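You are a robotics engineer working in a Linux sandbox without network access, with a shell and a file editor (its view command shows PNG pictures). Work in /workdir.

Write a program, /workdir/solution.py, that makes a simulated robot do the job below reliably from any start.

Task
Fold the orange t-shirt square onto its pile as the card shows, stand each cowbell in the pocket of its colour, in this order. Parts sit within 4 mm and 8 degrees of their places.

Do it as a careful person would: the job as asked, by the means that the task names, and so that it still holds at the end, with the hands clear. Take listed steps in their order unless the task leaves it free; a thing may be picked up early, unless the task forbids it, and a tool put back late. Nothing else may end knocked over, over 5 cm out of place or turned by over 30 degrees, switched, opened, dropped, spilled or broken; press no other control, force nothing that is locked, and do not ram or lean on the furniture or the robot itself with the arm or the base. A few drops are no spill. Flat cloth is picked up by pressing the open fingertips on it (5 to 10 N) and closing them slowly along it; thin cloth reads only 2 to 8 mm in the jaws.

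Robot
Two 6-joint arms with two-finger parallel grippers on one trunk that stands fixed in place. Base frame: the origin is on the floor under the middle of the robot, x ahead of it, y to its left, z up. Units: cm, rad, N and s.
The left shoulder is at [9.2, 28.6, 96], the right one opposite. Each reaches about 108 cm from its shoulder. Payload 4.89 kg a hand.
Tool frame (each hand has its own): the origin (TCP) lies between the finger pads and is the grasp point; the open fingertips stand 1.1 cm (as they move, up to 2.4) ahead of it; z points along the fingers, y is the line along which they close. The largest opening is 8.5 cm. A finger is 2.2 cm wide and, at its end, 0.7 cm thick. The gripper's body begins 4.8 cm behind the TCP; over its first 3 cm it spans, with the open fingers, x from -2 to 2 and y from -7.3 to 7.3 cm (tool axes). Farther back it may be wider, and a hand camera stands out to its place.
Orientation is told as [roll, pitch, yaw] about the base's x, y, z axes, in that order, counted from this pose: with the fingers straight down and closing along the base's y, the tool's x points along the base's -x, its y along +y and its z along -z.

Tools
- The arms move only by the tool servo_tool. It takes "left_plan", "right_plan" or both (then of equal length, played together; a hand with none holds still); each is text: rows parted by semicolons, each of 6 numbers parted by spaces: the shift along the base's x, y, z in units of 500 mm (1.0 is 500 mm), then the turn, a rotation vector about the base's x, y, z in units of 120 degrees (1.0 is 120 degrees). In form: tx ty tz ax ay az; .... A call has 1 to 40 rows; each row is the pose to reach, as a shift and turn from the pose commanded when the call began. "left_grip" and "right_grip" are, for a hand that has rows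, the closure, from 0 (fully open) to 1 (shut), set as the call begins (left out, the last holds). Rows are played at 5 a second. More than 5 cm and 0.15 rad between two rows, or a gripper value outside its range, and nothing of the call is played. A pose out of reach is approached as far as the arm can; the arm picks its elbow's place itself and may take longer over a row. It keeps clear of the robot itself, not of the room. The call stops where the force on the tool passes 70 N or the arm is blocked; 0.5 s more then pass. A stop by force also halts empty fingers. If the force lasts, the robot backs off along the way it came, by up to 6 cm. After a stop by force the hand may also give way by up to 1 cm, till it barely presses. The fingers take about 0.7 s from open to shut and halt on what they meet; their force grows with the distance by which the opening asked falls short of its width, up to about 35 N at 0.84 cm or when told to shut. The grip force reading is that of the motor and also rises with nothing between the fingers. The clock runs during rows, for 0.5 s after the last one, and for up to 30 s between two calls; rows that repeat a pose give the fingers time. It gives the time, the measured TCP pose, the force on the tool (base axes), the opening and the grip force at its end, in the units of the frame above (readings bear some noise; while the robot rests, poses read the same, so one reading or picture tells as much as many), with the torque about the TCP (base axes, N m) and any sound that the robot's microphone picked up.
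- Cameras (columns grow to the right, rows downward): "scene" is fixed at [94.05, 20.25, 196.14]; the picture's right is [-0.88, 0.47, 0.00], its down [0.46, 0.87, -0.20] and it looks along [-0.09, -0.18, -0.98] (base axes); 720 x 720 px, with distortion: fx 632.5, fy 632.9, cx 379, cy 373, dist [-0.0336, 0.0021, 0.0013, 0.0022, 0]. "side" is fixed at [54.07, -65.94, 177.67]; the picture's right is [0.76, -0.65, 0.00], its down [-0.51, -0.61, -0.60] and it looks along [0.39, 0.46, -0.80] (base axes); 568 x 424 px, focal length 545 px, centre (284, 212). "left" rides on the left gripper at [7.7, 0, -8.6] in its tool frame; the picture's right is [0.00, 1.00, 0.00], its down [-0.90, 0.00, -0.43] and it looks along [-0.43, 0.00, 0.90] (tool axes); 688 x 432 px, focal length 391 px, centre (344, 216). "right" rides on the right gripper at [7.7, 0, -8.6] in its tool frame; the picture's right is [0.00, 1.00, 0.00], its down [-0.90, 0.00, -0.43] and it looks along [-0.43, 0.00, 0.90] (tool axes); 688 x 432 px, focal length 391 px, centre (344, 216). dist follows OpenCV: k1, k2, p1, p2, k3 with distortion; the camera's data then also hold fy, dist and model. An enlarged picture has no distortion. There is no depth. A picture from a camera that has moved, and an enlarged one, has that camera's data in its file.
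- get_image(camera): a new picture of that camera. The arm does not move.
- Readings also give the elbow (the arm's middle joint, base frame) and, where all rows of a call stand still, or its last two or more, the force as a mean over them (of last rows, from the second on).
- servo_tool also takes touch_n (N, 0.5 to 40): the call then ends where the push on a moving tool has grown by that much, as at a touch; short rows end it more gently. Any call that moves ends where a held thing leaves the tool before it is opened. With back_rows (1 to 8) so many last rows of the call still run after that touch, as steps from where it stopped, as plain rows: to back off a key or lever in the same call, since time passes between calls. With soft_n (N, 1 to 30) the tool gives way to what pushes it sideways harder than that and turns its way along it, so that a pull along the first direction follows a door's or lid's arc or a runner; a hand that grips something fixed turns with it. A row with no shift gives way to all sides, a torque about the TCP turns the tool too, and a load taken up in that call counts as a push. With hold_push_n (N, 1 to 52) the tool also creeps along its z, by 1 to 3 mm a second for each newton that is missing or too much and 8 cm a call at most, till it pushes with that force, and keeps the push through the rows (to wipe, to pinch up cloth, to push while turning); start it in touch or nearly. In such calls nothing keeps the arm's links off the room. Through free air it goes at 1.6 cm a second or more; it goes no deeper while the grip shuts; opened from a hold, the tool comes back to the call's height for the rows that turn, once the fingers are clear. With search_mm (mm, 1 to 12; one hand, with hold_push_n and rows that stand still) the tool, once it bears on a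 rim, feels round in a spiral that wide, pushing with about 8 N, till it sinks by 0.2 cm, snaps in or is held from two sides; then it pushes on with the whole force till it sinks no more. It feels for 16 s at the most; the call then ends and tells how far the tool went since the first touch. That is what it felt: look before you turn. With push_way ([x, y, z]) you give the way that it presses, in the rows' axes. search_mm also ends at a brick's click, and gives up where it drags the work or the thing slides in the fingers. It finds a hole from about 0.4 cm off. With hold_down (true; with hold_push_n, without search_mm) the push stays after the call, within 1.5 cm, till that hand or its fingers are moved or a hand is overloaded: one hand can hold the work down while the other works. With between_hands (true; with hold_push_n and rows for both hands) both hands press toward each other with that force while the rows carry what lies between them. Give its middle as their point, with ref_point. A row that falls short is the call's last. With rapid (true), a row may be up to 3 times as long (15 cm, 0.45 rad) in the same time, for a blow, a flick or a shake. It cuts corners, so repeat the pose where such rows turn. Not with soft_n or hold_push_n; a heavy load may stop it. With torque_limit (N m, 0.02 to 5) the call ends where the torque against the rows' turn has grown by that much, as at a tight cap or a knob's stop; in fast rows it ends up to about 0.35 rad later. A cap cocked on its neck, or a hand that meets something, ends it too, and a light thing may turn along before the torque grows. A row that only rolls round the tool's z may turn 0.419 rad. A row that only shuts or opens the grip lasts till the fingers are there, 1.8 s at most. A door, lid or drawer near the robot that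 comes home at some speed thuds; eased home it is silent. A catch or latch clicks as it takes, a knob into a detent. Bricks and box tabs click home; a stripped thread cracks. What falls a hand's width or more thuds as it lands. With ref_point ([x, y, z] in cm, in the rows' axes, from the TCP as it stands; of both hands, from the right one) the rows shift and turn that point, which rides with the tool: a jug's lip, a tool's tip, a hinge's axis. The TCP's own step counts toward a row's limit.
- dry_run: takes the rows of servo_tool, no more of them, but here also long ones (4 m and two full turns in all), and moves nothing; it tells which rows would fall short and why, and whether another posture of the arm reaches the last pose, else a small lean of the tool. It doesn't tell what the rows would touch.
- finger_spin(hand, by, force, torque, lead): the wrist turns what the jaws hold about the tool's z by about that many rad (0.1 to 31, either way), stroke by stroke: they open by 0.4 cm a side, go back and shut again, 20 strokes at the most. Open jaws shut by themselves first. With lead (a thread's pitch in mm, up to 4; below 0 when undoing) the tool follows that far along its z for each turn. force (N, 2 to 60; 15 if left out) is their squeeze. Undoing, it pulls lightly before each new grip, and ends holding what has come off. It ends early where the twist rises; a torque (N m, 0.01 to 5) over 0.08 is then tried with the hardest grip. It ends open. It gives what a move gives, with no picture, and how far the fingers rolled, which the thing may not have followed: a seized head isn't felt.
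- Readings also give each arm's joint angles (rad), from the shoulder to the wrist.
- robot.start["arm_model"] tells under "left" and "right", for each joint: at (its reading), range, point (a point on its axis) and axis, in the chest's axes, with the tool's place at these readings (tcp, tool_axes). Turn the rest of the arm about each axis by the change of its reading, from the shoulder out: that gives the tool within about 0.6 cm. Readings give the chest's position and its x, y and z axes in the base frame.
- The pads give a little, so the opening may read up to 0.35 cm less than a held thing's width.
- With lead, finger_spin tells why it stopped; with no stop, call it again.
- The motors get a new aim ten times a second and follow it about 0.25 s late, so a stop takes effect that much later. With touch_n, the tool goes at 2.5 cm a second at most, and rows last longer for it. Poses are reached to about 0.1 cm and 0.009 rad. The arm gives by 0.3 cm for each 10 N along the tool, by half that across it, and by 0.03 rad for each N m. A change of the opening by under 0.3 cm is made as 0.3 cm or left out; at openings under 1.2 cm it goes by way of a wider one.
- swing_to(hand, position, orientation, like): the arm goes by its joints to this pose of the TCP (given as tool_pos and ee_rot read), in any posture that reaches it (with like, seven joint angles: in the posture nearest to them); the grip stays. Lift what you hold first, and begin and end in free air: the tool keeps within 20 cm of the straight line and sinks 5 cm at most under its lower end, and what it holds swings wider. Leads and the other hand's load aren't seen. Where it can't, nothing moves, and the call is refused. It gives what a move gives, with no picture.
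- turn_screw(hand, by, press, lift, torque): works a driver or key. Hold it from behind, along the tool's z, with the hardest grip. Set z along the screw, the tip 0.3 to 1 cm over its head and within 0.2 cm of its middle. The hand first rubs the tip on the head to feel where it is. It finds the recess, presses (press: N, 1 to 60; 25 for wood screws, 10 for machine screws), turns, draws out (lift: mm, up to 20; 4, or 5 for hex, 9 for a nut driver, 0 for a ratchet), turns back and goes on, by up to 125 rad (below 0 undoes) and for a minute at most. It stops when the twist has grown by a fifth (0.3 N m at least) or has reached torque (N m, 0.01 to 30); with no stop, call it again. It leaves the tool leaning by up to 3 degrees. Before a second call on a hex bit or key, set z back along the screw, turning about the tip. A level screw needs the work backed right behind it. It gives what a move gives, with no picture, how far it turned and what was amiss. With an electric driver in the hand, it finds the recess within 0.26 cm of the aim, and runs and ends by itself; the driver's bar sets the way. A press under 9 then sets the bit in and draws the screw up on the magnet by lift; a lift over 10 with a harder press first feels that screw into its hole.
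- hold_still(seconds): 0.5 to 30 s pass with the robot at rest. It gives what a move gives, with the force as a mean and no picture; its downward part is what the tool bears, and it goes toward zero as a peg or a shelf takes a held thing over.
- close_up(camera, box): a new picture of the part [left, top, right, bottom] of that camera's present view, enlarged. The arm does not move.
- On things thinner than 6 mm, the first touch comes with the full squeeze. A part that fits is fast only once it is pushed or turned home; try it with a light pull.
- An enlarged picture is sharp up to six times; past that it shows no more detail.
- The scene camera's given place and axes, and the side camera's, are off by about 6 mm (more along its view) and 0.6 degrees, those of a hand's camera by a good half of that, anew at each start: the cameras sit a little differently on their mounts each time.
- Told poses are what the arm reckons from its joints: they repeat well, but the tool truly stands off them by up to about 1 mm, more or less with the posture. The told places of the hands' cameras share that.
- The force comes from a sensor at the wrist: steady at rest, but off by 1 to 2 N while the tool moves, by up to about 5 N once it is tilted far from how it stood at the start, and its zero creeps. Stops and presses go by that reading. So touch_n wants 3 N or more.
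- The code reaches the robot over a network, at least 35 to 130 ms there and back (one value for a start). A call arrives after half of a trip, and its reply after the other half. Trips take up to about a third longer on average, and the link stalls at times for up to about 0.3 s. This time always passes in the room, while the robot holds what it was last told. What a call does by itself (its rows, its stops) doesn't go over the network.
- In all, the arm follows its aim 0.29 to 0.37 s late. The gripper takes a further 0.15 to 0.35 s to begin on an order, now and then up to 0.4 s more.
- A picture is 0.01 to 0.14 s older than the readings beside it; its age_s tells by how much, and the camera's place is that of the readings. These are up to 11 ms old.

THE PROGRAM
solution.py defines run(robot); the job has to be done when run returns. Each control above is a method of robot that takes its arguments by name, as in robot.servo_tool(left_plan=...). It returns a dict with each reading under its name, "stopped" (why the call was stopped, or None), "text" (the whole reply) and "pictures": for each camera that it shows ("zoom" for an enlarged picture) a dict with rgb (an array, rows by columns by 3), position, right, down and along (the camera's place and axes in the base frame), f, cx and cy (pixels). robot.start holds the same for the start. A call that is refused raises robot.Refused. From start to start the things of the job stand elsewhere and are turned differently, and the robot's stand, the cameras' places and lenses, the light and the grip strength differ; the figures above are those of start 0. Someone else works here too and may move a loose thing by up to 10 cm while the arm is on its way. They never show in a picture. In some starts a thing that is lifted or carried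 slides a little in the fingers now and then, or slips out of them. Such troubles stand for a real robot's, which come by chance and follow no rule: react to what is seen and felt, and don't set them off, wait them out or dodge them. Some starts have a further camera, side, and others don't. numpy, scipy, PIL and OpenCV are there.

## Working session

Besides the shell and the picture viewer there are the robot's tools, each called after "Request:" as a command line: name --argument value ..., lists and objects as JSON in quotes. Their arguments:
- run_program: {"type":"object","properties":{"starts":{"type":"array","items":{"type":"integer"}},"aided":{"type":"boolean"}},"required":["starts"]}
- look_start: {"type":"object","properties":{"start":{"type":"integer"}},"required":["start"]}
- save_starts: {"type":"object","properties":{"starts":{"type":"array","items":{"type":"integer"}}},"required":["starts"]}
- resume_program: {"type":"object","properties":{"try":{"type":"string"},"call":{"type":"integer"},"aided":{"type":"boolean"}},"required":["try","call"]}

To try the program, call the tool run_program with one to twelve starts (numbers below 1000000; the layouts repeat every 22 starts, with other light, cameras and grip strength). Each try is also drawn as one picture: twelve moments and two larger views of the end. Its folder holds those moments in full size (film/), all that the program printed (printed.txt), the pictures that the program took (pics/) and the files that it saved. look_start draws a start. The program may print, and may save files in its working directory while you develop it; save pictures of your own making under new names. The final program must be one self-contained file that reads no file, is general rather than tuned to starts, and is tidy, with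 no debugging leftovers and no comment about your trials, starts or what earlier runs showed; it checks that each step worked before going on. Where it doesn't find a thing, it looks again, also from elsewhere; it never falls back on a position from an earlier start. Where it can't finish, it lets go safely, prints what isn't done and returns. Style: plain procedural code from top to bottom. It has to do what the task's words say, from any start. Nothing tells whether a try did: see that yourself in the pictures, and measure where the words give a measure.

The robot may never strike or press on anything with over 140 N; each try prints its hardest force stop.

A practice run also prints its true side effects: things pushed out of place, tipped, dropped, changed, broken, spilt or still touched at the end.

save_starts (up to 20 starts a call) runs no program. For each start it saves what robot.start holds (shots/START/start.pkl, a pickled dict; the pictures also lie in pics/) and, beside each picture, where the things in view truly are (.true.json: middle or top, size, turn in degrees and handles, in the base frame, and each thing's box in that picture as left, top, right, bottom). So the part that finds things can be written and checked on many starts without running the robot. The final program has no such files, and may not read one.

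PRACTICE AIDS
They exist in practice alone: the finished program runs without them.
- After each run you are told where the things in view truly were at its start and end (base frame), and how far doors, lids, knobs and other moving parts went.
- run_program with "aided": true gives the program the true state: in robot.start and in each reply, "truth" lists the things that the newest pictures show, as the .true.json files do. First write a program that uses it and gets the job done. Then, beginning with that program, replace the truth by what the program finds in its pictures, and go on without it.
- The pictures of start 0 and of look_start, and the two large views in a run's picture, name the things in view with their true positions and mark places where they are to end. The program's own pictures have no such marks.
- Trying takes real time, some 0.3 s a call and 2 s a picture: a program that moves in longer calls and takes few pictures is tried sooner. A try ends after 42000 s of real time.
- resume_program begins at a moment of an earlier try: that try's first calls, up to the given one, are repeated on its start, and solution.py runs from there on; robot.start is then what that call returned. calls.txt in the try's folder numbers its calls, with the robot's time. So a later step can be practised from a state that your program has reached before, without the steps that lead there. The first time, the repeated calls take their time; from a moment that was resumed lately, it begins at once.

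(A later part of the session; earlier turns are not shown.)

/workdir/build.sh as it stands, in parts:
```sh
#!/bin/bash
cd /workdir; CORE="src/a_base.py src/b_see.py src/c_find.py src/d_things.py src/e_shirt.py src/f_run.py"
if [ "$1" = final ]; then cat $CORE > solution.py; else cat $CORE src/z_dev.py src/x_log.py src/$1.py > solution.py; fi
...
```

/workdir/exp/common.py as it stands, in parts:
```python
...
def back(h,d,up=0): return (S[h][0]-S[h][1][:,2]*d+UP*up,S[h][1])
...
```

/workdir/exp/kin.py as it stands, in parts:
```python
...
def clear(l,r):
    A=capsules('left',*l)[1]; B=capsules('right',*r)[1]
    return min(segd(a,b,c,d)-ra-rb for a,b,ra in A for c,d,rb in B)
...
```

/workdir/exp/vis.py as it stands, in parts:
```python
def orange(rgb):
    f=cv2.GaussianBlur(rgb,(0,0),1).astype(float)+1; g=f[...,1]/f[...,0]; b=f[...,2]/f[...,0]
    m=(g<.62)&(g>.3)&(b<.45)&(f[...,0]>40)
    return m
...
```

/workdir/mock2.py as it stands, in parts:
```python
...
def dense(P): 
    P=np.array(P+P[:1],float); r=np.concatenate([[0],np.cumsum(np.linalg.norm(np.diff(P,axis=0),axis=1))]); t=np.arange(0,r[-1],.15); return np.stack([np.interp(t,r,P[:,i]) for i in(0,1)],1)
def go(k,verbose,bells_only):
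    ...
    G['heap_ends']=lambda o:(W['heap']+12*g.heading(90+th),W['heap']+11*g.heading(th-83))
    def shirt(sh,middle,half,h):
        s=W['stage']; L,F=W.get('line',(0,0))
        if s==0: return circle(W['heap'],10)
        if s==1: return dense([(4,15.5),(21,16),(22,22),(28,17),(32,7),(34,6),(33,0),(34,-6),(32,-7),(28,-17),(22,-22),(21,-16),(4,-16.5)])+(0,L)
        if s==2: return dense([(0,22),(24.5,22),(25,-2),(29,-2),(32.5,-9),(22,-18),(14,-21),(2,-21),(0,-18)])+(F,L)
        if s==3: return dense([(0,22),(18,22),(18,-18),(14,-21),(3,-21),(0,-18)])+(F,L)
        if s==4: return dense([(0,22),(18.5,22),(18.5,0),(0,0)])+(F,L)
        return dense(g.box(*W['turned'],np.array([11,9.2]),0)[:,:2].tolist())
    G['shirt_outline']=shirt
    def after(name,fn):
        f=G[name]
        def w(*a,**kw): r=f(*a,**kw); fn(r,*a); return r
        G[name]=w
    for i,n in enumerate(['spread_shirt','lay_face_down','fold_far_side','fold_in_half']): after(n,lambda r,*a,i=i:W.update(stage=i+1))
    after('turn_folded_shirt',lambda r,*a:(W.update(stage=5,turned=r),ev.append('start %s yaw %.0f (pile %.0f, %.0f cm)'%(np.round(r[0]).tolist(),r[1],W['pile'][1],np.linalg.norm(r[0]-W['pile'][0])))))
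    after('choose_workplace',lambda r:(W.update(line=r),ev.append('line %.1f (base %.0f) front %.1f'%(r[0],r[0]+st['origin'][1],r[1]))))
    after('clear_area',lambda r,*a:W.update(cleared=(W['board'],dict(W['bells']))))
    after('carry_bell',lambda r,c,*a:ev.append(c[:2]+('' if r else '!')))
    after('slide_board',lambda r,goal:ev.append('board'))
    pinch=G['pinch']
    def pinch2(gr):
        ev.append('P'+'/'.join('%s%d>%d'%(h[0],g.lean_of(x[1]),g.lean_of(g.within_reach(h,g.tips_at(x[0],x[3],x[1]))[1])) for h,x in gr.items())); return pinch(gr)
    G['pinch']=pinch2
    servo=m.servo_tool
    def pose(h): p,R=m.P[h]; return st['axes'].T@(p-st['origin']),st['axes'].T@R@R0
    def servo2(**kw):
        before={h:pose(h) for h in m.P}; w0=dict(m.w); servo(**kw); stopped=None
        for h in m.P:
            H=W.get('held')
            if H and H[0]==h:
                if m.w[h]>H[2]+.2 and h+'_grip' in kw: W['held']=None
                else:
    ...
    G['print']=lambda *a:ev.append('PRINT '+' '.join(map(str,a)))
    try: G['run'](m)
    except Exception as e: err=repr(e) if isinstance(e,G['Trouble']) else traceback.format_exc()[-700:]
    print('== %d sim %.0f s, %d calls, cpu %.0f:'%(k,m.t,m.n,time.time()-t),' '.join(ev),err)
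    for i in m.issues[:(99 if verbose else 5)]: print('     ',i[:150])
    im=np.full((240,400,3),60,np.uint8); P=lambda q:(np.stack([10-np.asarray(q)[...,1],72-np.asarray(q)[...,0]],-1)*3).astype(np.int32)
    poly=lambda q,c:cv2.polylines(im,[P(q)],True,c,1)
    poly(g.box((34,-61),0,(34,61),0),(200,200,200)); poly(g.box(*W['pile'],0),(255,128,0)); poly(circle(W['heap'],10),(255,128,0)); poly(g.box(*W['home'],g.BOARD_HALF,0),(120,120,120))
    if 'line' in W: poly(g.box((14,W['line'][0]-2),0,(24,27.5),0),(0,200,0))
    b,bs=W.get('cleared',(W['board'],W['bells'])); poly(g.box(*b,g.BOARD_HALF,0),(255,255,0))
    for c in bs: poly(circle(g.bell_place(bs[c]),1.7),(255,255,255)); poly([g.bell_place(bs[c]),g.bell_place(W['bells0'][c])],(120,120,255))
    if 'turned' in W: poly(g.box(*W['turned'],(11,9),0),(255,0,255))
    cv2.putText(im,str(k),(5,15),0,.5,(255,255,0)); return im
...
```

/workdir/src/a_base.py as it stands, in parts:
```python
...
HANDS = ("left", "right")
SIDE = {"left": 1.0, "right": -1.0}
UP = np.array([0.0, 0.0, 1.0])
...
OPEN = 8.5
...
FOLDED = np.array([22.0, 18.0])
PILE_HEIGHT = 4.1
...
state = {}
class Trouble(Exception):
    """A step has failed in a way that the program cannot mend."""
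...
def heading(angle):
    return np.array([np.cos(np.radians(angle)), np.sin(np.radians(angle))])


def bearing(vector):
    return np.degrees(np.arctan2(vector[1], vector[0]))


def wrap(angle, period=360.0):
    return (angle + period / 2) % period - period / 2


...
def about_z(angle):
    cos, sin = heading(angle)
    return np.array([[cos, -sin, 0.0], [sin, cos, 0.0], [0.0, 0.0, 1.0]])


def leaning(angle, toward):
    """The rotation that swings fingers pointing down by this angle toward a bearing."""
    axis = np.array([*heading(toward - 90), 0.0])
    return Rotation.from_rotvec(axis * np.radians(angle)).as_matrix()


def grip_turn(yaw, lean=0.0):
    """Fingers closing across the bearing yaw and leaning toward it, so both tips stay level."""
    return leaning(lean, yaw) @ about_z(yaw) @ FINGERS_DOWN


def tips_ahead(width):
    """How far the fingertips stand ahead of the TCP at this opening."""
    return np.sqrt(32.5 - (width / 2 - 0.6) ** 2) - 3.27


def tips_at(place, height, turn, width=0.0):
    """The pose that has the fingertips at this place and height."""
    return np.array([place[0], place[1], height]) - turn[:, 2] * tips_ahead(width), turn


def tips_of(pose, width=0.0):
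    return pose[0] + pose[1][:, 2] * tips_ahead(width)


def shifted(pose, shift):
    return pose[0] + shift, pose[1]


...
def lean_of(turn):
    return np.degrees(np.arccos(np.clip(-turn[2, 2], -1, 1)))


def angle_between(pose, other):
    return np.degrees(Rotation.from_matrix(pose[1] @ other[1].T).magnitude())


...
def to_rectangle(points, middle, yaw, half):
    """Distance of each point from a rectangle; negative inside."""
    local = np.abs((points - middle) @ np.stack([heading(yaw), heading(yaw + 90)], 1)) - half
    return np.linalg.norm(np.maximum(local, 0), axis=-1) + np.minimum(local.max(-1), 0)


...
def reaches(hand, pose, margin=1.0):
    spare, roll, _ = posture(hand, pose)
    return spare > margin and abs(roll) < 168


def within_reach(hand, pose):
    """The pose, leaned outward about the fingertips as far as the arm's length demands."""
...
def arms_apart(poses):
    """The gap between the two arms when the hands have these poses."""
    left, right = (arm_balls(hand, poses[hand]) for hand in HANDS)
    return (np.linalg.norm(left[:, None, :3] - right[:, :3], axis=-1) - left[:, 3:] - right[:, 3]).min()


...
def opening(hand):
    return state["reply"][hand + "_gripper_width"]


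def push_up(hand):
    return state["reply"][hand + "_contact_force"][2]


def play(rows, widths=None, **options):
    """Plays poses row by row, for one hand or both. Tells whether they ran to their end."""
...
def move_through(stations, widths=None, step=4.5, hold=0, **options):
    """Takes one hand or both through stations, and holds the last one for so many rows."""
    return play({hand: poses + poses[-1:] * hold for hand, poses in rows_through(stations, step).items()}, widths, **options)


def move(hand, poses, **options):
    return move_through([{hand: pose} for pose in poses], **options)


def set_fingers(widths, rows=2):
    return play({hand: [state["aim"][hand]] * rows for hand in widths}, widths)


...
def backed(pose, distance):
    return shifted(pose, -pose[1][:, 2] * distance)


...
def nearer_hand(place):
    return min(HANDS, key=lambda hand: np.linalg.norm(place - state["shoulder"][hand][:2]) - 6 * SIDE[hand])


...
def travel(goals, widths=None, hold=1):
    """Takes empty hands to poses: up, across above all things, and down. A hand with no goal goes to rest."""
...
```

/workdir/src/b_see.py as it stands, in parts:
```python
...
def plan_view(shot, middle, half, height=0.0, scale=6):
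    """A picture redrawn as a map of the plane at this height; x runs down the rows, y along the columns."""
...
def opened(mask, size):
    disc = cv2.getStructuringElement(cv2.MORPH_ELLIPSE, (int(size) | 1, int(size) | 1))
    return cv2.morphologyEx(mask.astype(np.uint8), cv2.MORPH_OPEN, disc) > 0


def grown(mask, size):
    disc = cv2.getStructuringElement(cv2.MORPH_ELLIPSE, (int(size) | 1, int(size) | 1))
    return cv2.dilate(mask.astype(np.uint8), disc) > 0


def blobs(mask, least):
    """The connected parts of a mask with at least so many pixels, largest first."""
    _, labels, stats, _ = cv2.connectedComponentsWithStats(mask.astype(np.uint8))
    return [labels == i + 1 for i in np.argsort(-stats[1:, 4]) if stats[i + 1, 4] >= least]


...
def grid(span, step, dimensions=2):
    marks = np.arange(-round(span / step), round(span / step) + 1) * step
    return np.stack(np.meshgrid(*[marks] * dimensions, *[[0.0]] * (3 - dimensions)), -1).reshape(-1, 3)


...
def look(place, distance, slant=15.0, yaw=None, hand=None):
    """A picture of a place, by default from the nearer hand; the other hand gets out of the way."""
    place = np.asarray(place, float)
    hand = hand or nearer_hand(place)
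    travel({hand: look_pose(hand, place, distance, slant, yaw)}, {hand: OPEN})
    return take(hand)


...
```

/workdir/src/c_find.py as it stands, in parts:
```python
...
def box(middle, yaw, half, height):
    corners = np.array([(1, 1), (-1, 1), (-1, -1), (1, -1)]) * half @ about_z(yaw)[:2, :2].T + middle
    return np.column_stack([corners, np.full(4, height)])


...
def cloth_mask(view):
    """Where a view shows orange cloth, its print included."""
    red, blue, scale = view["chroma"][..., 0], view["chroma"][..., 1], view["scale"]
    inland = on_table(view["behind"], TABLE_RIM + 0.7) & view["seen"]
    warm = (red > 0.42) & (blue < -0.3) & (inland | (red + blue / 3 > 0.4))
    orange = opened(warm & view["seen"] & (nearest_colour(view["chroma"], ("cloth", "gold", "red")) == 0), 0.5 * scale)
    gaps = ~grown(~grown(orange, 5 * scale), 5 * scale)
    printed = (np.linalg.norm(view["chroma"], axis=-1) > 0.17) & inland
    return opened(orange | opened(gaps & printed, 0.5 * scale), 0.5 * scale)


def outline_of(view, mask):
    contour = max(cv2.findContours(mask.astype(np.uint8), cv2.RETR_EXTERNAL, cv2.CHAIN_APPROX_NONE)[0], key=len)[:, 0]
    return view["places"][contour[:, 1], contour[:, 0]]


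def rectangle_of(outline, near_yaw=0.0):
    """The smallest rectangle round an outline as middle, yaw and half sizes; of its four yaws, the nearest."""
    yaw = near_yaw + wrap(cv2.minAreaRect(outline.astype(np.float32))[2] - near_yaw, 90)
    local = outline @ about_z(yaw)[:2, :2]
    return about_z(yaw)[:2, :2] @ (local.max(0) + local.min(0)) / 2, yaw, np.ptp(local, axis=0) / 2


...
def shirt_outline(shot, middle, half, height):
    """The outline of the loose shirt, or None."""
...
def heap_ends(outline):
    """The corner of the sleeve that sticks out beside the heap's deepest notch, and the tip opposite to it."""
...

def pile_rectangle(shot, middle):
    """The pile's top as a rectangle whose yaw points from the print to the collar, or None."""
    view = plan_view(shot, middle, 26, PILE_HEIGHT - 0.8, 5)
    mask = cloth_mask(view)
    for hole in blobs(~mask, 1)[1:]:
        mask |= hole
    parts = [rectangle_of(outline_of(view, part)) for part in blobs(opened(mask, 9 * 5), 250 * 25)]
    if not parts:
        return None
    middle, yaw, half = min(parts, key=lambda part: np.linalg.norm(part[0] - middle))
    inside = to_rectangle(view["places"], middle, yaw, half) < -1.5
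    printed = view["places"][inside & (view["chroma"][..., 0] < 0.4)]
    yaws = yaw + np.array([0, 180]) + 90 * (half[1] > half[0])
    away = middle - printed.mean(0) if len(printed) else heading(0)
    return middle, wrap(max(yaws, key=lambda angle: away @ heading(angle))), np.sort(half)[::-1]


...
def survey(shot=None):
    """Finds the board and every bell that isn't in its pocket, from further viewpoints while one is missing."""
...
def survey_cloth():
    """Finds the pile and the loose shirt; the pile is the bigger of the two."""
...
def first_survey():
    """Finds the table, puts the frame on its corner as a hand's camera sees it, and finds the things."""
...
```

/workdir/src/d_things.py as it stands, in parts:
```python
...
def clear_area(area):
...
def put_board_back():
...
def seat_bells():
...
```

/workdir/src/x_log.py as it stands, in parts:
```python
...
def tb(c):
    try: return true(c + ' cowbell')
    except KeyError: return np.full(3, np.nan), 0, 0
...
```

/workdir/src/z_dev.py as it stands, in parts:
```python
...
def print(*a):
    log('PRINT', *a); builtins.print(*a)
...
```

View /workdir/tmp/a.jpg

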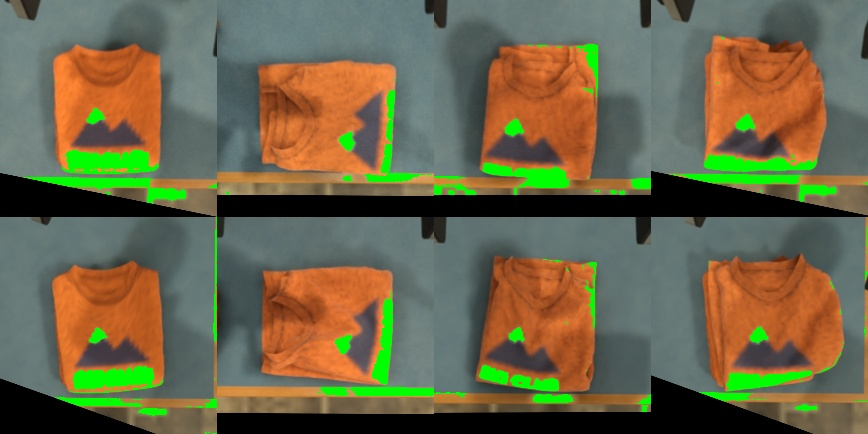

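```bash
cd /workdir && python3 - <<'E'
p='src/c_find.py'; s=open(p).read()
s=s.replace('''    gaps = ~grown(~grown(orange, 5 * scale), 5 * scale)
''','''    if orange.any():
        pale = (red > 0.25) & (red + blue > 0.04) & (view["light"] > np.median(view["light"][orange]) + 0.3)
        orange |= opened(pale, 0.4 * scale) & grown(orange, 6 * scale)
    gaps = ~grown(~grown(orange, 5 * scale), 5 * scale)
''')
open(p,'w').write(s)
E
cat > src/e_shirt.py <<'E'


# ---------------------------------------------------------------- pinching cloth

def level_grips(hand, tips, turn):
    """Ways to get the fingertips to a place, the cheapest first: leaned so that both stay level, swung round if need be."""
    level = bearing(np.cross(turn[:, 1], UP))
    ways = []
    for swing, lean in itertools.product(range(-75, 76, 15), range(-72, 73, 6)):
        option = about_z(swing) @ leaning(lean, level) @ turn
        if lean_of(option) < 50 and reaches(hand, tips_at(tips, tips[2], option), 1.3):
            ways.append((abs(swing) + abs(lean) / 2 + max(0, lean_of(option) - max(25, lean_of(turn))), option))
    return sorted(ways, key=lambda way: way[0])[:40]


def pinch_poses(grasps, widths):
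    """The poses nearest to the wished-for grasps that the arms reach without meeting each other."""
    choices = itertools.product(*(level_grips(hand, *grasp) for hand, grasp in grasps.items()))
    for choice in sorted(choices, key=lambda ways: sum(way[0] for way in ways)):
        poses = {hand: tips_at(tips, tips[2] + 0.011 * lean_of(turn), turn, widths[hand])
                 for (hand, (tips, _)), (_, turn) in zip(grasps.items(), choice)}
        if len(poses) == 1 or arms_apart(poses) > 3.0:
            return poses
    raise Trouble("the shirt lies out of reach")


def pinch(grasps, widths):
    """Presses open fingertips on the cloth and shuts them. A grasp is the point on the cloth and the hand's turn."""
    widths = dict(zip(grasps, widths))
    poses = pinch_poses(grasps, widths)
    travel({hand: shifted(pose, UP * 6) for hand, pose in poses.items()}, widths, hold=2)
    free = {hand: push_up(hand) for hand in poses}
    move_through([{hand: shifted(pose, UP * 1.5) for hand, pose in poses.items()}, poses], step=3, hold=2)
    for last in (False, False, False, True):
        lack = {hand: 7.0 - (push_up(hand) - free[hand]) for hand in poses}
        poses = {hand: shifted(pose, -UP * 0.03 * lack[hand]) for hand, pose in poses.items()}
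        if last or max(lack.values()) < 5.5:
            break
        move_through([poses], hold=2)
    play({hand: [backed(pose, (tips_ahead(0) - tips_ahead(widths[hand])) * share) for share in (0.25, 0.5, 0.75, 1)]
          for hand, pose in poses.items()}, dict.fromkeys(poses, 0.0))
    if max(opening(hand) for hand in poses) > 0.9:
        set_fingers(dict.fromkeys(poses, 0.0))
    if holds_cloth(poses):
        return True
    let_go(poses)
    return False


def holds_cloth(hands):
    return min(opening(hand) for hand in hands) >= 0.1


def let_go(hands, width=3.0):
    """Opens the fingers a little and draws them off the cloth."""
    play({hand: [shifted(state["aim"][hand], UP * 0.06 * row) for row in (1, 2, 3)] for hand in hands}, dict.fromkeys(hands, width))
    move_through([{hand: shifted(backed(state["aim"][hand], 4), UP * rise) for hand in hands} for rise in (2, 8)])


def draw_cloth(stations, step, hold=1):
    """Carries the held cloth through stations. If it is lost on the way, the hands take the rest back and let go."""
    start = {hand: state["aim"][hand] for hand in stations[0]}
    if move_through(stations, step=step, hold=hold) and holds_cloth(start):
        return True
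    passed = np.argmin([sum(np.linalg.norm(station[hand][0] - state["aim"][hand][0]) for hand in start) for station in stations])
    move_through([*stations[:passed][::-1], {hand: shifted(pose, UP) for hand, pose in start.items()}], step=step)
    let_go(start)
    return False


def fold_over(ends, flips, rise, step=3.0, flatness=0.5):
    """Carries the held cloth in an arch to these points and lets go; on the way the hands tip over with it."""
    stations = []
    for share in (0.04, 0.12, 0.25, 0.5, 0.75, 0.88, 0.96, 1.0):
        stations.append({})
        for (hand, end), flip in zip(ends.items(), flips):
            start, turn = tips_of(state["aim"][hand]), state["aim"][hand][1]
            tips = start + (end - start) * share
            arch = rise * np.linalg.norm(end - start) * abs(np.sin(np.pi * share)) ** flatness
            while lean_of(leaning(flip, bearing(start - end)) @ turn) > 55:
                flip -= 3
            stations[-1][hand] = tips_at(tips, tips[2] + arch + 0.3 * (1 - share), leaning(flip * share, bearing(start - end)) @ turn)
    if not draw_cloth(stations, step):
        return False
    let_go(ends)
    return True


# ---------------------------------------------------------------- the folding frame
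# The shirt is folded in a frame of its own, given as origin and axes: x runs in from the table's edge, and y along
# that edge from the shirt's middle toward its hem. The frame is a mirrored one where the hem lies to the right.

def hands_in(frame):
    """The hand on the hem's side and the hand on the collar's side."""
    return HANDS if np.linalg.det(frame[1]) > 0 else HANDS[::-1]


def table_point(frame, x, y, height=0.0):
    return frame[0] + frame[1] @ (x, y, height)


def placed(frame, pair):
    """A pair of poses in a folding frame, that on the hem's side first, as the hands' poses in the table's frame."""
    return {hand: (table_point(frame, *position), frame[1] @ turn * (1, np.linalg.det(frame[1]), 1))
            for hand, (position, turn) in zip(hands_in(frame), pair)}


def turned(yaw, forward=0.0, left=0.0):
    """Fingers closing across the bearing yaw, leaned to the left and then away from the table's edge."""
    return leaning(forward, 0) @ leaning(left, 90) @ grip_turn(yaw)


def look_at_shirt(frame, middle, half, height, distance=50):
    """The shirt's outline in a frame; it is sought from higher up and by the other hand if need be."""
    middle = table_point(frame, *middle)[:2]
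    hand = nearer_hand(middle)
    for hand, more in ((hand, 0), (hand, 8), (HANDS[hand == "left"], 4)):
        outline = shirt_outline(look(middle, distance + more, 12, bearing(frame[1][:, 0]), hand), middle, half + 2 * more, height)
        if outline is not None:
            return (outline - frame[0][:2]) @ frame[1][:2, :2]
    raise Trouble("the shirt cannot be found")


def check_size(outline, least, most, stage):
    size = np.ptp(outline, axis=0)
    if np.any(size < least) or np.any(size > most):
        raise Trouble("the shirt has not come to lie " + stage)


def edge_line(outline, axis, sign, low, high):
    """The straight line along one side of an outline, as its coordinate on an axis by the other coordinate."""
    marks = np.arange(low, high, 0.5)
    near = np.abs(outline[:, 1 - axis] - marks[:, None]) < 0.3
    kept = near.any(1)
    if kept.sum() < 6:
        raise Trouble("the shirt doesn't lie as it should")
    values = sign * np.where(near, sign * outline[:, axis], -np.inf).max(1)
    for _ in range(3):
        line = np.poly1d(np.polyfit(marks[kept], values[kept], 1))
        misses = np.abs(values - line(marks))
        kept = misses < max(0.3, np.percentile(misses[kept], 85))
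    return line


def extreme(outline, toward):
    """The middle of the part of an outline that lies farthest toward a bearing."""
    ahead = outline @ heading(toward)
    return outline[ahead > ahead.max() - 0.4].mean(0)


# ---------------------------------------------------------------- folding

TUNE = {"shoulder": 16.5, "flap": 4.6, "hem flap": 4.9, "sleeve yaw": 90, "rise": 7.0, "tilt": 30, "pull": 0.6}


def spread_shirt(frame):
    """Lifts the heap by a sleeve and the other shoulder, and draws it over the table's edge so that it lies open."""
    def both(x, height, half, forward, inward=10):
        return placed(frame, [tips_at((x, side * half), height, turned(-90 * side, forward, -inward * side)) for side in (1, -1)])

    for _ in range(4):
        middle = state["heap"].mean(0)
        heap = shirt_outline(look(middle, 38, 8, hand="right"), middle, 22, 0.8)
        if heap is None or np.linalg.norm(heap.mean(0) - middle) > 5:
            survey_cloth()
            continue
        sleeve, shoulder = heap_ends(heap)
        axis = bearing(shoulder - sleeve)
        grasps = {"left": ((*sleeve, 0.1) + about_z(axis) @ (2.2, -2.1, 0), grip_turn(axis - 3.5, 15)),
                  "right": ((*shoulder, 0.15) + about_z(axis) @ (-1.3, 1.0, 0), grip_turn(axis + 138.5, 15))}
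        if pinch(grasps, (5.0, 5.0)) and draw_cloth([
                {hand: shifted(state["aim"][hand], UP * 18) for hand in HANDS}, both(8, 34, 22, 0, 20), both(-6, 32, 22, 0), both(-5, 24, 22, 0),
                both(12, 16, 22, 0), both(29, 11, 22, 20), both(29, 8, 21, 25), both(22, 1, 20, 25)], 4.2, 0):
            let_go(HANDS, 3.5)
            del state["heap"]
            return
    raise Trouble("the shirt cannot be picked up")


def lay_face_down(frame, front):
    """Lifts the shirt by one side, lays it face down along the table's edge and folds that side in, at x = front."""
    def both(beyond, height, forward):
        """Both hands at this height; at beyond = 0 the crease lies in its place."""
        return placed(frame, [tips_at((front + beyond - flap, 1 + half * side), height, turned(-90, forward))
                              for flap, side in zip(flaps, (1, -1))])

    for attempt in range(3):
        outline = look_at_shirt(frame, (18, 0), 30, 0.4)
        check_size(outline, (22, 38), (46, 54), "spread out")
        collar = outline[outline[:, 0] > outline[:, 0].max() - 2.5, 1]
        out = np.clip((collar.max() + collar.min()) / 2, -2, 2) + TUNE["shoulder"]
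        hem = extreme(outline[outline[:, 0] < outline[:, 0].min() + 9], 135) + (1.4 + 0.3 * attempt, -0.7 - 0.3 * attempt)
        shoulder = np.array([edge_line(outline, 0, 1, out - 3, out + 2)(out) - 1.8 - 0.4 * attempt, out])
        flaps, half = (TUNE["hem flap"], TUNE["flap"]), 19.9 - 0.27 * (TUNE["shoulder"] - 15)
        if not pinch(placed(frame, [((*hem, 0.05), grip_turn(0, 33)), ((*shoulder, -0.05), grip_turn(0, 12))]), (3.5, 4.5)):
            continue
        stations = [{hand: shifted(state["aim"][hand], UP * 10) for hand in HANDS}]
        for share, height, spread in ((0.25, 23, 15), (0.6, 36, 16.5), (1.0, 44, 17)):
            middle = (hem + shoulder) / 2 * (1 - share) + np.array([18, 1]) * share
            apart, turn = spread * heading(180 - 90 * share), grip_turn(-90 * share)
            stations.append(placed(frame, [tips_at(middle + apart, height, leaning(25 * (1 - share), 0) @ turn),
                                           tips_at(middle - apart, height, leaning(20 * (1 - share), 45) @ turn)]))
        stations += [both(15.6, 44, 0)] + [both(37.6, 43, 55)] * 6
        stations += [both(*station) for station in ((38.6, 34.5, 55), (21.6, 17, 45), (4, 4, 45), (0, 1.3, 45))]
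        ends = [table_point(frame, front + flaps[0], half - 0.3, 1.3), table_point(frame, front + flaps[1], 1 - half, 1.3)]
        if draw_cloth(stations, 4.1, 0) and fold_over(dict(zip(hands_in(frame), ends)), (85, 85), 0.35, 2.0):
            return
    raise Trouble("the spread shirt cannot be picked up")


def fold_far_side(frame):
    """Folds the far side and its sleeve in, by the hem's corner and the sleeve's tip."""
    for attempt in range(3):
        outline = look_at_shirt(frame, (18, 0), 30, 0.4)
        check_size(outline, (25, 39), (40, 51), "face down with one side folded in")
        collar, hem = outline[:, 1].min(), outline[:, 1].max()
        near = edge_line(outline, 0, -1, collar + 9, hem - 3)
        side = edge_line(outline, 0, 1, hem - 14, hem - 4.5)(hem - 2.5)
        hem = edge_line(outline, 1, 1, side - 13, side - 1.5)
        inset = 0.75 + 0.4 * attempt
        corner, tip = np.array([side - inset, hem(side - 1) - 1.3]), extreme(outline, 0) - inset * heading(TUNE["sleeve yaw"] - 90)
        grasps = placed(frame, [((*corner, 0.0), grip_turn(-90)), ((*tip, -0.05), grip_turn(TUNE["sleeve yaw"]))])
        if not pinch(grasps, (3.5, 3.5)):
            continue
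        ends = {}
        for hand, place in zip(grasps, (corner, tip)):
            closing = frame[1][:, :2].T @ state["aim"][hand][1][:, 1]
            held = place - 1.75 * closing * np.sign(closing[0]) - (0.5 * abs(closing[1]), 0)
            x = 2 * (near(held[1]) + FOLDED[1] - 0.8) - held[0] - TUNE["pull"]
            ends[hand] = table_point(frame, x, held[1] + (place is corner) * (hem(x) - hem(side - 1)) / 2, 1.4)
        if fold_over(ends, (45, 45), 0.35):
            return
    raise Trouble("the shirt's far side cannot be picked up")


def fold_in_half(frame):
    """Brings collar and hem together with the collar on top, which turns the print up."""
    def strain(pair):
        """How badly the way to the hem suits the arms when the hands take the collar's corners in this order."""
        stations = [placed(frame, [tips_at((x, y + shift), 0, turn) for (x, y, _), turn in pair]) for shift in (0, 20, 40)]
        return max(sum(angle_between(pose, within_reach(hand, pose)) for hand, pose in station.items())
                   + 8 * max(0, 4 - arms_apart(station)) for station in stations)

    for attempt in range(4):
        outline = look_at_shirt(frame, (13, 0), 28, 0.6, 46)
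        check_size(outline, (14, 39), (24, 51), "in a strip")
        collar, hem = outline[:, 1].min(), outline[:, 1].max()
        near, far = edge_line(outline, 0, -1, collar + 9, hem - 3), edge_line(outline, 0, 1, collar + 16, hem - 3)
        middle, width = (near + far) / 2, 4.2 + 0.3 * attempt
        corners = [((x, outline[np.abs(outline[:, 0] - x) < 1.1, 1].min() - 0.7 + width / 2, 0.1), leaning(7, 90) @ grip_turn(0, lean))
                   for x, lean in ((far(collar + 3) - 1.9, 8), (near(collar + 3) + 2.6 + 0.3 * attempt, 38))]
        pair = min(corners, corners[::-1], key=strain)
        if not pinch(placed(frame, pair), (width, width)):
            continue
        ends = {}
        for hand, ((x, y, _), _) in zip(hands_in(frame), pair):
            end = hem - 1.0 - (y + width / 2 - collar)
            ends[hand] = table_point(frame, x + middle(end) - middle(y), end, 2.4)
        if fold_over(ends, (42, 27) if pair is corners else (27, 42), 0.35, flatness=0.8):
            return
    raise Trouble("the shirt's collar cannot be picked up")


# ---------------------------------------------------------------- onto the pile

def find_pile(height=PILE_HEIGHT):
    for distance in (42, 54):
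        middle = state["pile"][0]
        pile = pile_rectangle(look(middle, distance, 8, hand="right"), middle, height)
        if pile is not None:
            state["pile"] = pile
            if np.linalg.norm(pile[0] - middle) < 5:
                return
    if pile is None:
        raise Trouble("the pile cannot be found")


def slide_pile(goal, height):
    """Presses the right hand's open fingertips on the pile, slides it along the table and sees where it has got to."""
    for _ in range(3):
        middle = state["pile"][0]
        if np.linalg.norm(goal - middle) < 2.0:
            return
        outward = bearing(middle + goal - 2 * state["shoulder"]["right"][:2])
        places = [place - 2 * heading(outward) for place in (middle, goal)]
        turns = [grip_turn(outward, lean) for lean in range(0, 52, 3)]
        turn = next((turn for turn in turns if all(reaches("right", tips_at(place, height, turn, OPEN)) for place in places)), None)
        if turn is None:
            raise Trouble("the pile is out of reach")
        travel({"right": tips_at(places[0], height + 3.5, turn, OPEN)}, {"right": OPEN})
        move("right", [tips_at(places[0], PILE_HEIGHT - 1, turn, OPEN)], step=0.5, touch_n=7)
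        move("right", [shifted(state["aim"]["right"], (*(goal - middle), 0))], step=1.5, hold=1, hold_push_n=9, push_way=[0, 0, -1])
        move("right", [shifted(state["aim"]["right"], UP * 8)], step=2)
        state["pile"] = goal, *state["pile"][1:]
        find_pile(height)
    if np.linalg.norm(goal - state["pile"][0]) > 4.0:
        raise Trouble("the pile does not slide to where it should")


def trailing_pose(middle, yaw, lead, height, tilt):
    """The right hand at the right side of a folded shirt whose collar points to the bearing yaw."""
    return tips_at(middle - lead * heading(yaw + 90), height, leaning(tilt, yaw + 90) @ grip_turn(yaw))


def pile_berth(packet):
    """Where the pile has to be for the right hand to lay the shirt on it; if it can, the pile stays where it is."""
    middle, yaw, _ = state["pile"]
    for place in np.linspace(middle, (14, packet[0][1]), 40):
        pose = trailing_pose(place, yaw, 7, 8, TUNE["tilt"])
        if angle_between(pose, within_reach("right", pose)) < 21:
            return place
    raise Trouble("the pile is out of reach")


def approach(start):
    """The curve on which the folded shirt comes to the pile's left side: its places and the collar's bearings."""
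    middle, yaw, _ = state["pile"]
    bend = middle + 0.55 * np.linalg.norm(start - middle) * heading(yaw + 90)
    shares = np.linspace(0, 1, 13)[:, None]
    places = (1 - shares) ** 2 * start + 2 * shares * (1 - shares) * bend + shares ** 2 * middle
    return places, np.array([bearing(way) + 90 for way in (1 - shares) * (bend - start) + shares * (middle - bend)])


def pressing_poses(middle, yaw, height, slant):
    """Both shut hands on opposite corners of the folded shirt; slant is the bearing of the left one from the collar's."""
    return {hand: tips_at(middle + 8.2 * side * heading(yaw + slant), height,
                          leaning(12, yaw + slant + 90 + 90 * side) @ grip_turn(yaw + slant - 95 - 90 * side))
            for hand, side in SIDE.items()}


def turn_folded_shirt(packet, leftmost):
    """Presses on two corners of the folded shirt and slides it round, to where its way to the pile begins."""
    def strain(middle, yaw, slant):
        poses = pressing_poses(middle, yaw, 1, slant)
        reached = {hand: within_reach(hand, pose) for hand, pose in poses.items()}
        return max(0, *(lean_of(pose[1]) - 14 for pose in reached.values())) + 8 * max(0, 4 - arms_apart(reached))

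    pile = state["pile"]
    starts = [start for start in grid(30, 2.0)[:, :2] + packet[0]
              if 14 < start[0] < 27 and start[1] < leftmost and start[1] > pile[0][1] and to_rectangle(start, *pile) > 16]
    slant = 50 if packet[1] > -20 else 130
    start = min(starts, key=lambda start: abs(wrap(approach(start)[1][0] - pile[1])) / 2 + np.linalg.norm(start - pile[0]) / 3
                + strain(start, approach(start)[1][0], slant))
    yaw = approach(start)[1][0]
    travel(pressing_poses(*packet[:2], 8, slant), dict.fromkeys(HANDS, 0.0))
    move_through([pressing_poses(*packet[:2], 1.6, slant)], step=3)
    play({hand: [state["aim"][hand]] * 6 for hand in HANDS}, hold_push_n=10)
    height = np.mean([tips_of(state["aim"][hand])[2] for hand in HANDS])
    move_through([pressing_poses(packet[0] + (start - packet[0]) * share, packet[1] + wrap(yaw - packet[1]) * share, height, slant)
                  for share in np.linspace(0, 1, 7)[1:]], step=1.8, hold=1, hold_push_n=10)
    move_through([{hand: shifted(state["aim"][hand], UP * 9) for hand in HANDS}], step=3)
    return start, yaw


def draw_onto_pile(packet):
    """Pinches the folded shirt's right side, trails it onto the pile and lays that side down on the pile's edge."""
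    middle, yaw, half = packet
    rise, tilt = TUNE["rise"], TUNE["tilt"]
    if not pinch({"right": (np.array([*(middle - (half[1] - 1.7) * heading(yaw + 90)), 0.6]), grip_turn(yaw))}, [5.0]):
        return False
    last = half[1] - 2.8
    lead = last - 0.3 * rise
    places, yaws = approach(middle)
    way = [trailing_pose(middle, yaw, half[1] - 2, 2.5, 0), trailing_pose(middle, yaw, half[1] - 2.2, 0.7 * rise, 0.6 * tilt)]
    for place, yaw in zip(places[2:], yaws[2:]):
        climbed = np.clip((24 - np.linalg.norm(place - places[-1])) / 9, 0, 1)
        way.append(trailing_pose(place, yaw, lead, rise + PILE_HEIGHT * climbed, tilt))
    for share in (0.6, 0.3, 0.0):
        way.append(trailing_pose(place, yaw, last + (lead - last) * share ** 2, PILE_HEIGHT + 1.6 + (rise - 1.6) * share, tilt))
    if not draw_cloth([{"right": pose} for pose in way], 2.5):
        return False
    let_go(["right"])
    return True


def overhang():
    """How far the stack stands out beyond the pile's own edges: at the collar, the left, the hem and the right."""
    middle, yaw, half = state["pile"]
    view = plan_view(look(middle, 42, 8, hand="right"), middle, 30, PILE_HEIGHT + 0.5, 5)
    parts = blobs(opened(cloth_mask(view), 7), 1)
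    if not parts:
        raise Trouble("the pile cannot be found")
    local = (outline_of(view, parts[0]) - middle) @ about_z(yaw)[:2, :2]
    return np.concatenate([local.max(0) - half, -local.min(0) - half])


def nudge(toward, distance):
    """Pinches the shirt on the pile at the side that faces a bearing and draws it that way."""
    middle, yaw, half = state["pile"]
    edge = half[round(wrap(toward - yaw) / 90) % 2] - distance
    if pinch({"right": (np.array([*(middle + (edge - 1.7) * heading(toward)), PILE_HEIGHT + 0.6]), grip_turn(wrap(toward + 90, 180)))}, [4.5]):
        pose = state["aim"]["right"]
        if draw_cloth([{"right": shifted(pose, (*share * (distance - 1.0) * heading(toward), rise))} for share, rise in ((0, 1.2), (1, 1.2), (1, 0.8))], 1.0):
            let_go(["right"])


def put_on_pile(frame):
    """Turns the folded shirt the way the pile lies and draws it onto that. A pile too far off is fetched and put back."""
    def folded_shirt(middle, yaw):
        outline = look_at_shirt((np.zeros(3), np.eye(3)), middle, 20, 1.0, 42)
        packet = rectangle_of(outline, yaw)
        check_size(np.array([-packet[2], packet[2]]), FOLDED - 4, FOLDED + 6, "folded in half")
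        return packet

    packet = folded_shirt(table_point(frame, 12, 9)[:2], bearing(frame[1][:, 1]))
    find_pile()
    home = state["pile"][0]
    slide_pile(pile_berth(packet), PILE_HEIGHT)
    fetched = np.linalg.norm(state["pile"][0] - home) > 1.5
    middle, yaw = turn_folded_shirt(packet, frame[0][1] + 6)
    find_pile()
    if not any(draw_onto_pile(folded_shirt(middle, yaw)) for _ in range(3)):
        raise Trouble("the folded shirt cannot be drawn onto its pile")
    for last in (False, False, True):
        out = overhang()
        side = np.argmax(out)
        if last or out[side] < 2.3:
            break
        nudge(state["pile"][1] + 90 * side + 180, out[side] - 0.5)
    if fetched:
        slide_pile(home, PILE_HEIGHT + 2)
    if out[side] > 2.5:
        print("Not done well: the shirt stands out over its pile by %.1f cm." % out[side])
E
cat > src/f_run.py <<'E'


# ---------------------------------------------------------------- the job

def folding_frame(line, mirror):
    return np.array([0.0, line, 0.0]), np.diag([1.0, mirror, 1.0])


def choose_workplace():
    """The folding frame in which the arms reach all parts of the shirt best, and the crease's distance from the edge."""
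    mirror = -1 if bearing(state["axes"][0]) < -20 else 1

    def strain(line):
        frame = folding_frame(line, mirror)
        hem, neck = ((state["shoulder"][hand] - frame[0]) @ frame[1][:, :2] for hand in hands_in(frame))

        def beyond(shoulder, x, y, gain=0):
            """How far a place lies out of reach for a hand that gains so much by leaning along x."""
            return max(0.0, np.hypot(max(0, abs(x - shoulder[0]) - gain), y - shoulder[1]) - 91)

        collar = min(beyond(hem, 18, -21, 3) + beyond(neck, 4, 18, 12) + beyond(hem, 18, 18, 3),
                     1 + beyond(hem, 4, -21, 12) + beyond(neck, 18, 18, 7) + beyond(neck, 18, -21, 3))
        return (beyond(neck, 27, 17, 9) + beyond(hem, 27, 21) / 2 + beyond(neck, 35, -9) / 3 + collar
                + max(0.0, line + 54) / 3 + abs(hem[1] + neck[1]) / 40)

    line = min(np.arange(box(*state["pile"], 0)[:, 1].max() + 28, -29, 0.5), key=strain)
    return folding_frame(line, mirror), 2.6 if strain(line) < 5 else 1.8


def fold_shirt():
    frame, front = choose_workplace()
    clear_area((table_point(frame, 14, 0)[:2] - (0, 2), 0.0, np.array([24, 27.5])))
    spread_shirt(folding_frame(frame[0][1], 1))
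    lay_face_down(frame, front)
    fold_far_side(frame)
    fold_in_half(frame)
    put_on_pile(frame)


def run(robot):
    state.clear()
    state.update(robot=robot, reply=robot.start, tint={}, mount={}, bells={}, seated=set())
    first_survey()
    fold_shirt()
    survey()
    put_board_back()
    seat_bells()
    travel({})
E
python3 - <<'E'
p='/workdir/src/c_find.py'; s=open(p).read()
s=s.replace('def pile_rectangle(shot, middle):','def pile_rectangle(shot, middle, height):').replace('plan_view(shot, middle, 26, PILE_HEIGHT - 0.8, 5)','plan_view(shot, middle, 26, height - 0.8, 5)')
open(p,'w').write(s)

p='/workdir/mock2.py'; s=open(p).read()
a=s.index('    def shirt(sh'); b=s.index("    G['shirt_outline']=shirt")
s=s[:a]+'''    def shirt(sh,middle,half,h):
        s=W['stage']
        if s==0: return circle(W['heap'],10)
        fr,F=W['line']; tb=lambda P:P@fr[1][:2,:2].T+fr[0][:2]
        if s==1: return tb(dense([(4,15.5),(21,16),(22,22),(28,17),(32,7),(34,6),(33,0),(34,-6),(32,-7),(28,-17),(22,-22),(21,-16),(4,-16.5)]))
        if s==2: return tb(dense([(0,22),(25,22),(25.5,-2),(30,-2),(33.5,-9),(23,-18),(14,-21),(2,-21),(0,-18)])+(F,0))
        if s==3: return tb(dense([(0,22),(17.5,22),(17.5,-18),(14,-21),(3,-21),(0,-18)])+(F,0))
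        if s==4: return tb(dense([(0,22),(18.5,22),(18.5,0),(0,0)])+(F,0))
        return dense(g.box(*W['turned'],np.array([11,9.2]),0)[:,:2].tolist())
'''+s[b:]
s=s.replace("ev.append('line %.1f (base %.0f) front %.1f'%(r[0],r[0]+st['origin'][1],r[1]))","ev.append('line %.1f m%d front %.1f'%(r[0][0][1],np.linalg.det(r[0][1]),r[1]))")
a=s.index("    pinch=G['pinch']"); b=s.index("    servo=m.servo_tool")
s=s[:a]+'''    after('pinch_poses',lambda r,gr,w:ev.append('P'+'/'.join('%s%d'%(h[0],g.lean_of(x[1]))+('>%d,%d'%(g.lean_of(r[h][1]),g.wrap(g.bearing(r[h][1][:,1])-g.bearing(x[1][:,1]))) if g.angle_between(x,r[h])>1 else '') for h,x in gr.items())))
    sp=G['slide_pile']
    def sp2(goal,h):
        if np.linalg.norm(goal-W['pile'][0])>=2: ev.append('PILE%s'%np.round(goal-W['pile'][0]).tolist()); W['pile']=(goal,*W['pile'][1:])
        return sp(goal,h)
    G['slide_pile']=sp2
'''+s[b:]
s=s.replace("poly(g.box((14,W['line'][0]-2),0,(24,27.5),0),(0,200,0))","poly(g.box(*W['area'],0),(0,200,0))").replace("W.update(cleared=(W['board'],dict(W['bells'])))","W.update(cleared=(W['board'],dict(W['bells'])),area=a[0])").replace("if 'line' in W: poly","if 'area' in W: poly")
open(p,'w').write(s)
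E
cat > par.sh <<'E'
#!/bin/bash
# parallel mock audit: ./par.sh [flags] -- layouts
cd /workdir; F=(); while [[ "$1" == -* ]]; do F+=("$1"); shift; done
for k in "$@"; do echo $k; done | xargs -P $(nproc) -I{} sh -c "python3 mock2.py ${F[*]} {} > tmp/mock_{}.txt 2>&1"
for k in "$@"; do cat tmp/mock_$k.txt; done
E
chmod +x par.sh; nproc; time ./par.sh 0 4 5 13 3 14 | cut -c1-420
```

```text
2
== 0 sim 356 s, 325 calls, cpu 10: line -59.5 m1 front 2.6 re go board Pl15/r15 Pl32/r12 Pl0/r0>17,-14 Pl38/r10>7,0 start [16.0, -67.0] yaw -5 (pile 14, 33 cm) Pr0 board go si re gr bl 
== 4 sim 355 s, 323 calls, cpu 11: line -53.5 m1 front 1.8 bl gr board Pl15/r15 Pl32/r12>24,15 Pl0>23,0/r0>29,-30 Pl38/r10>7,0 start [19.0, -49.0] yaw 7 (pile -2, 53 cm) Pr0 board go si re gr bl 
      114 move_through:246<draw_cloth:1237<fold_over:1257<fold_far_side:1405 ['right low 0.8']
      131 move_through:246<draw_cloth:1237<fold_over:1257<fold_in_half:1433 ['clear 0.7']
      133 let_go:1230<fold_over:1259<fold_in_half:1433<w:41 ['clear 0.7']
      135 move_through:246<let_go:1231<fold_over:1259<fold_in_half:1433 ['clear 1.2']
      137 move_through:246<travel:302<look:470<look_at_shirt:1292 ['clear 0.2']
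== 5 sim 297 s, 281 calls, cpu 6: line -58.3 m1 front 2.6 si re Pl15/r15 Pl32/r12 Pl0/r0 Pl10>7,0/r38 start [16.0, -71.0] yaw -15 (pile 9, 26 cm) Pr0 go si re gr bl 
== 13 sim 463 s, 409 calls, cpu 13: line -41.7 m-1 front 1.8 re go bl gr board Pl15/r15>15,-30 Pr32/l12 Pr0/l0 Pr38/l10>7,0 PILE[-4.0, 18.0] start [15.0, -45.0] yaw -9 (pile 20, 27 cm) Pr0 PILE[4.0, -18.0] board go si re gr bl 
      136 move_through:246<draw_cloth:1237<spread_shirt:1345<w:41 ['left trunk 32']
      157 move_through:246<draw_cloth:1237<fold_over:1257<lay_face_down:1380 ['left q6 3.03']
      159 move_through:246<draw_cloth:1237<fold_over:1257<lay_face_down:1380 ['left q6 3.02']
== 3 sim 471 s, 409 calls, cpu 13: line -34.1 m-1 front 1.8 go bl si re board Pl15/r15>27,-30 Pr32/l12 Pr0/l0 Pr38/l10>7,0 PILE[-0.0, 26.0] start [17.0, -47.0] yaw -4 (pile -7, 25 cm) Pr0 PILE[0.0, -26.0] board go si re gr bl 
      149 move_through:246<draw_cloth:1237<lay_face_down:1380<w:41 ['left q6 3.01']
      151 move_through:246<draw_cloth:1237<fold_over:1257<lay_face_down:1380 ['left q6 3.04']
      153 move_through:246<draw_cloth:1237<fold_over:1257<lay_face_down:1380 ['left q6 3.12']
== 14 sim 161 s, 157 calls, cpu 7: line -47.0 m-1 front 1.8 bl go gr re si board Trouble('the shirt lies out of reach')
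real	0m32.102s
user	1m0.762s
sys	0m1.209s
```

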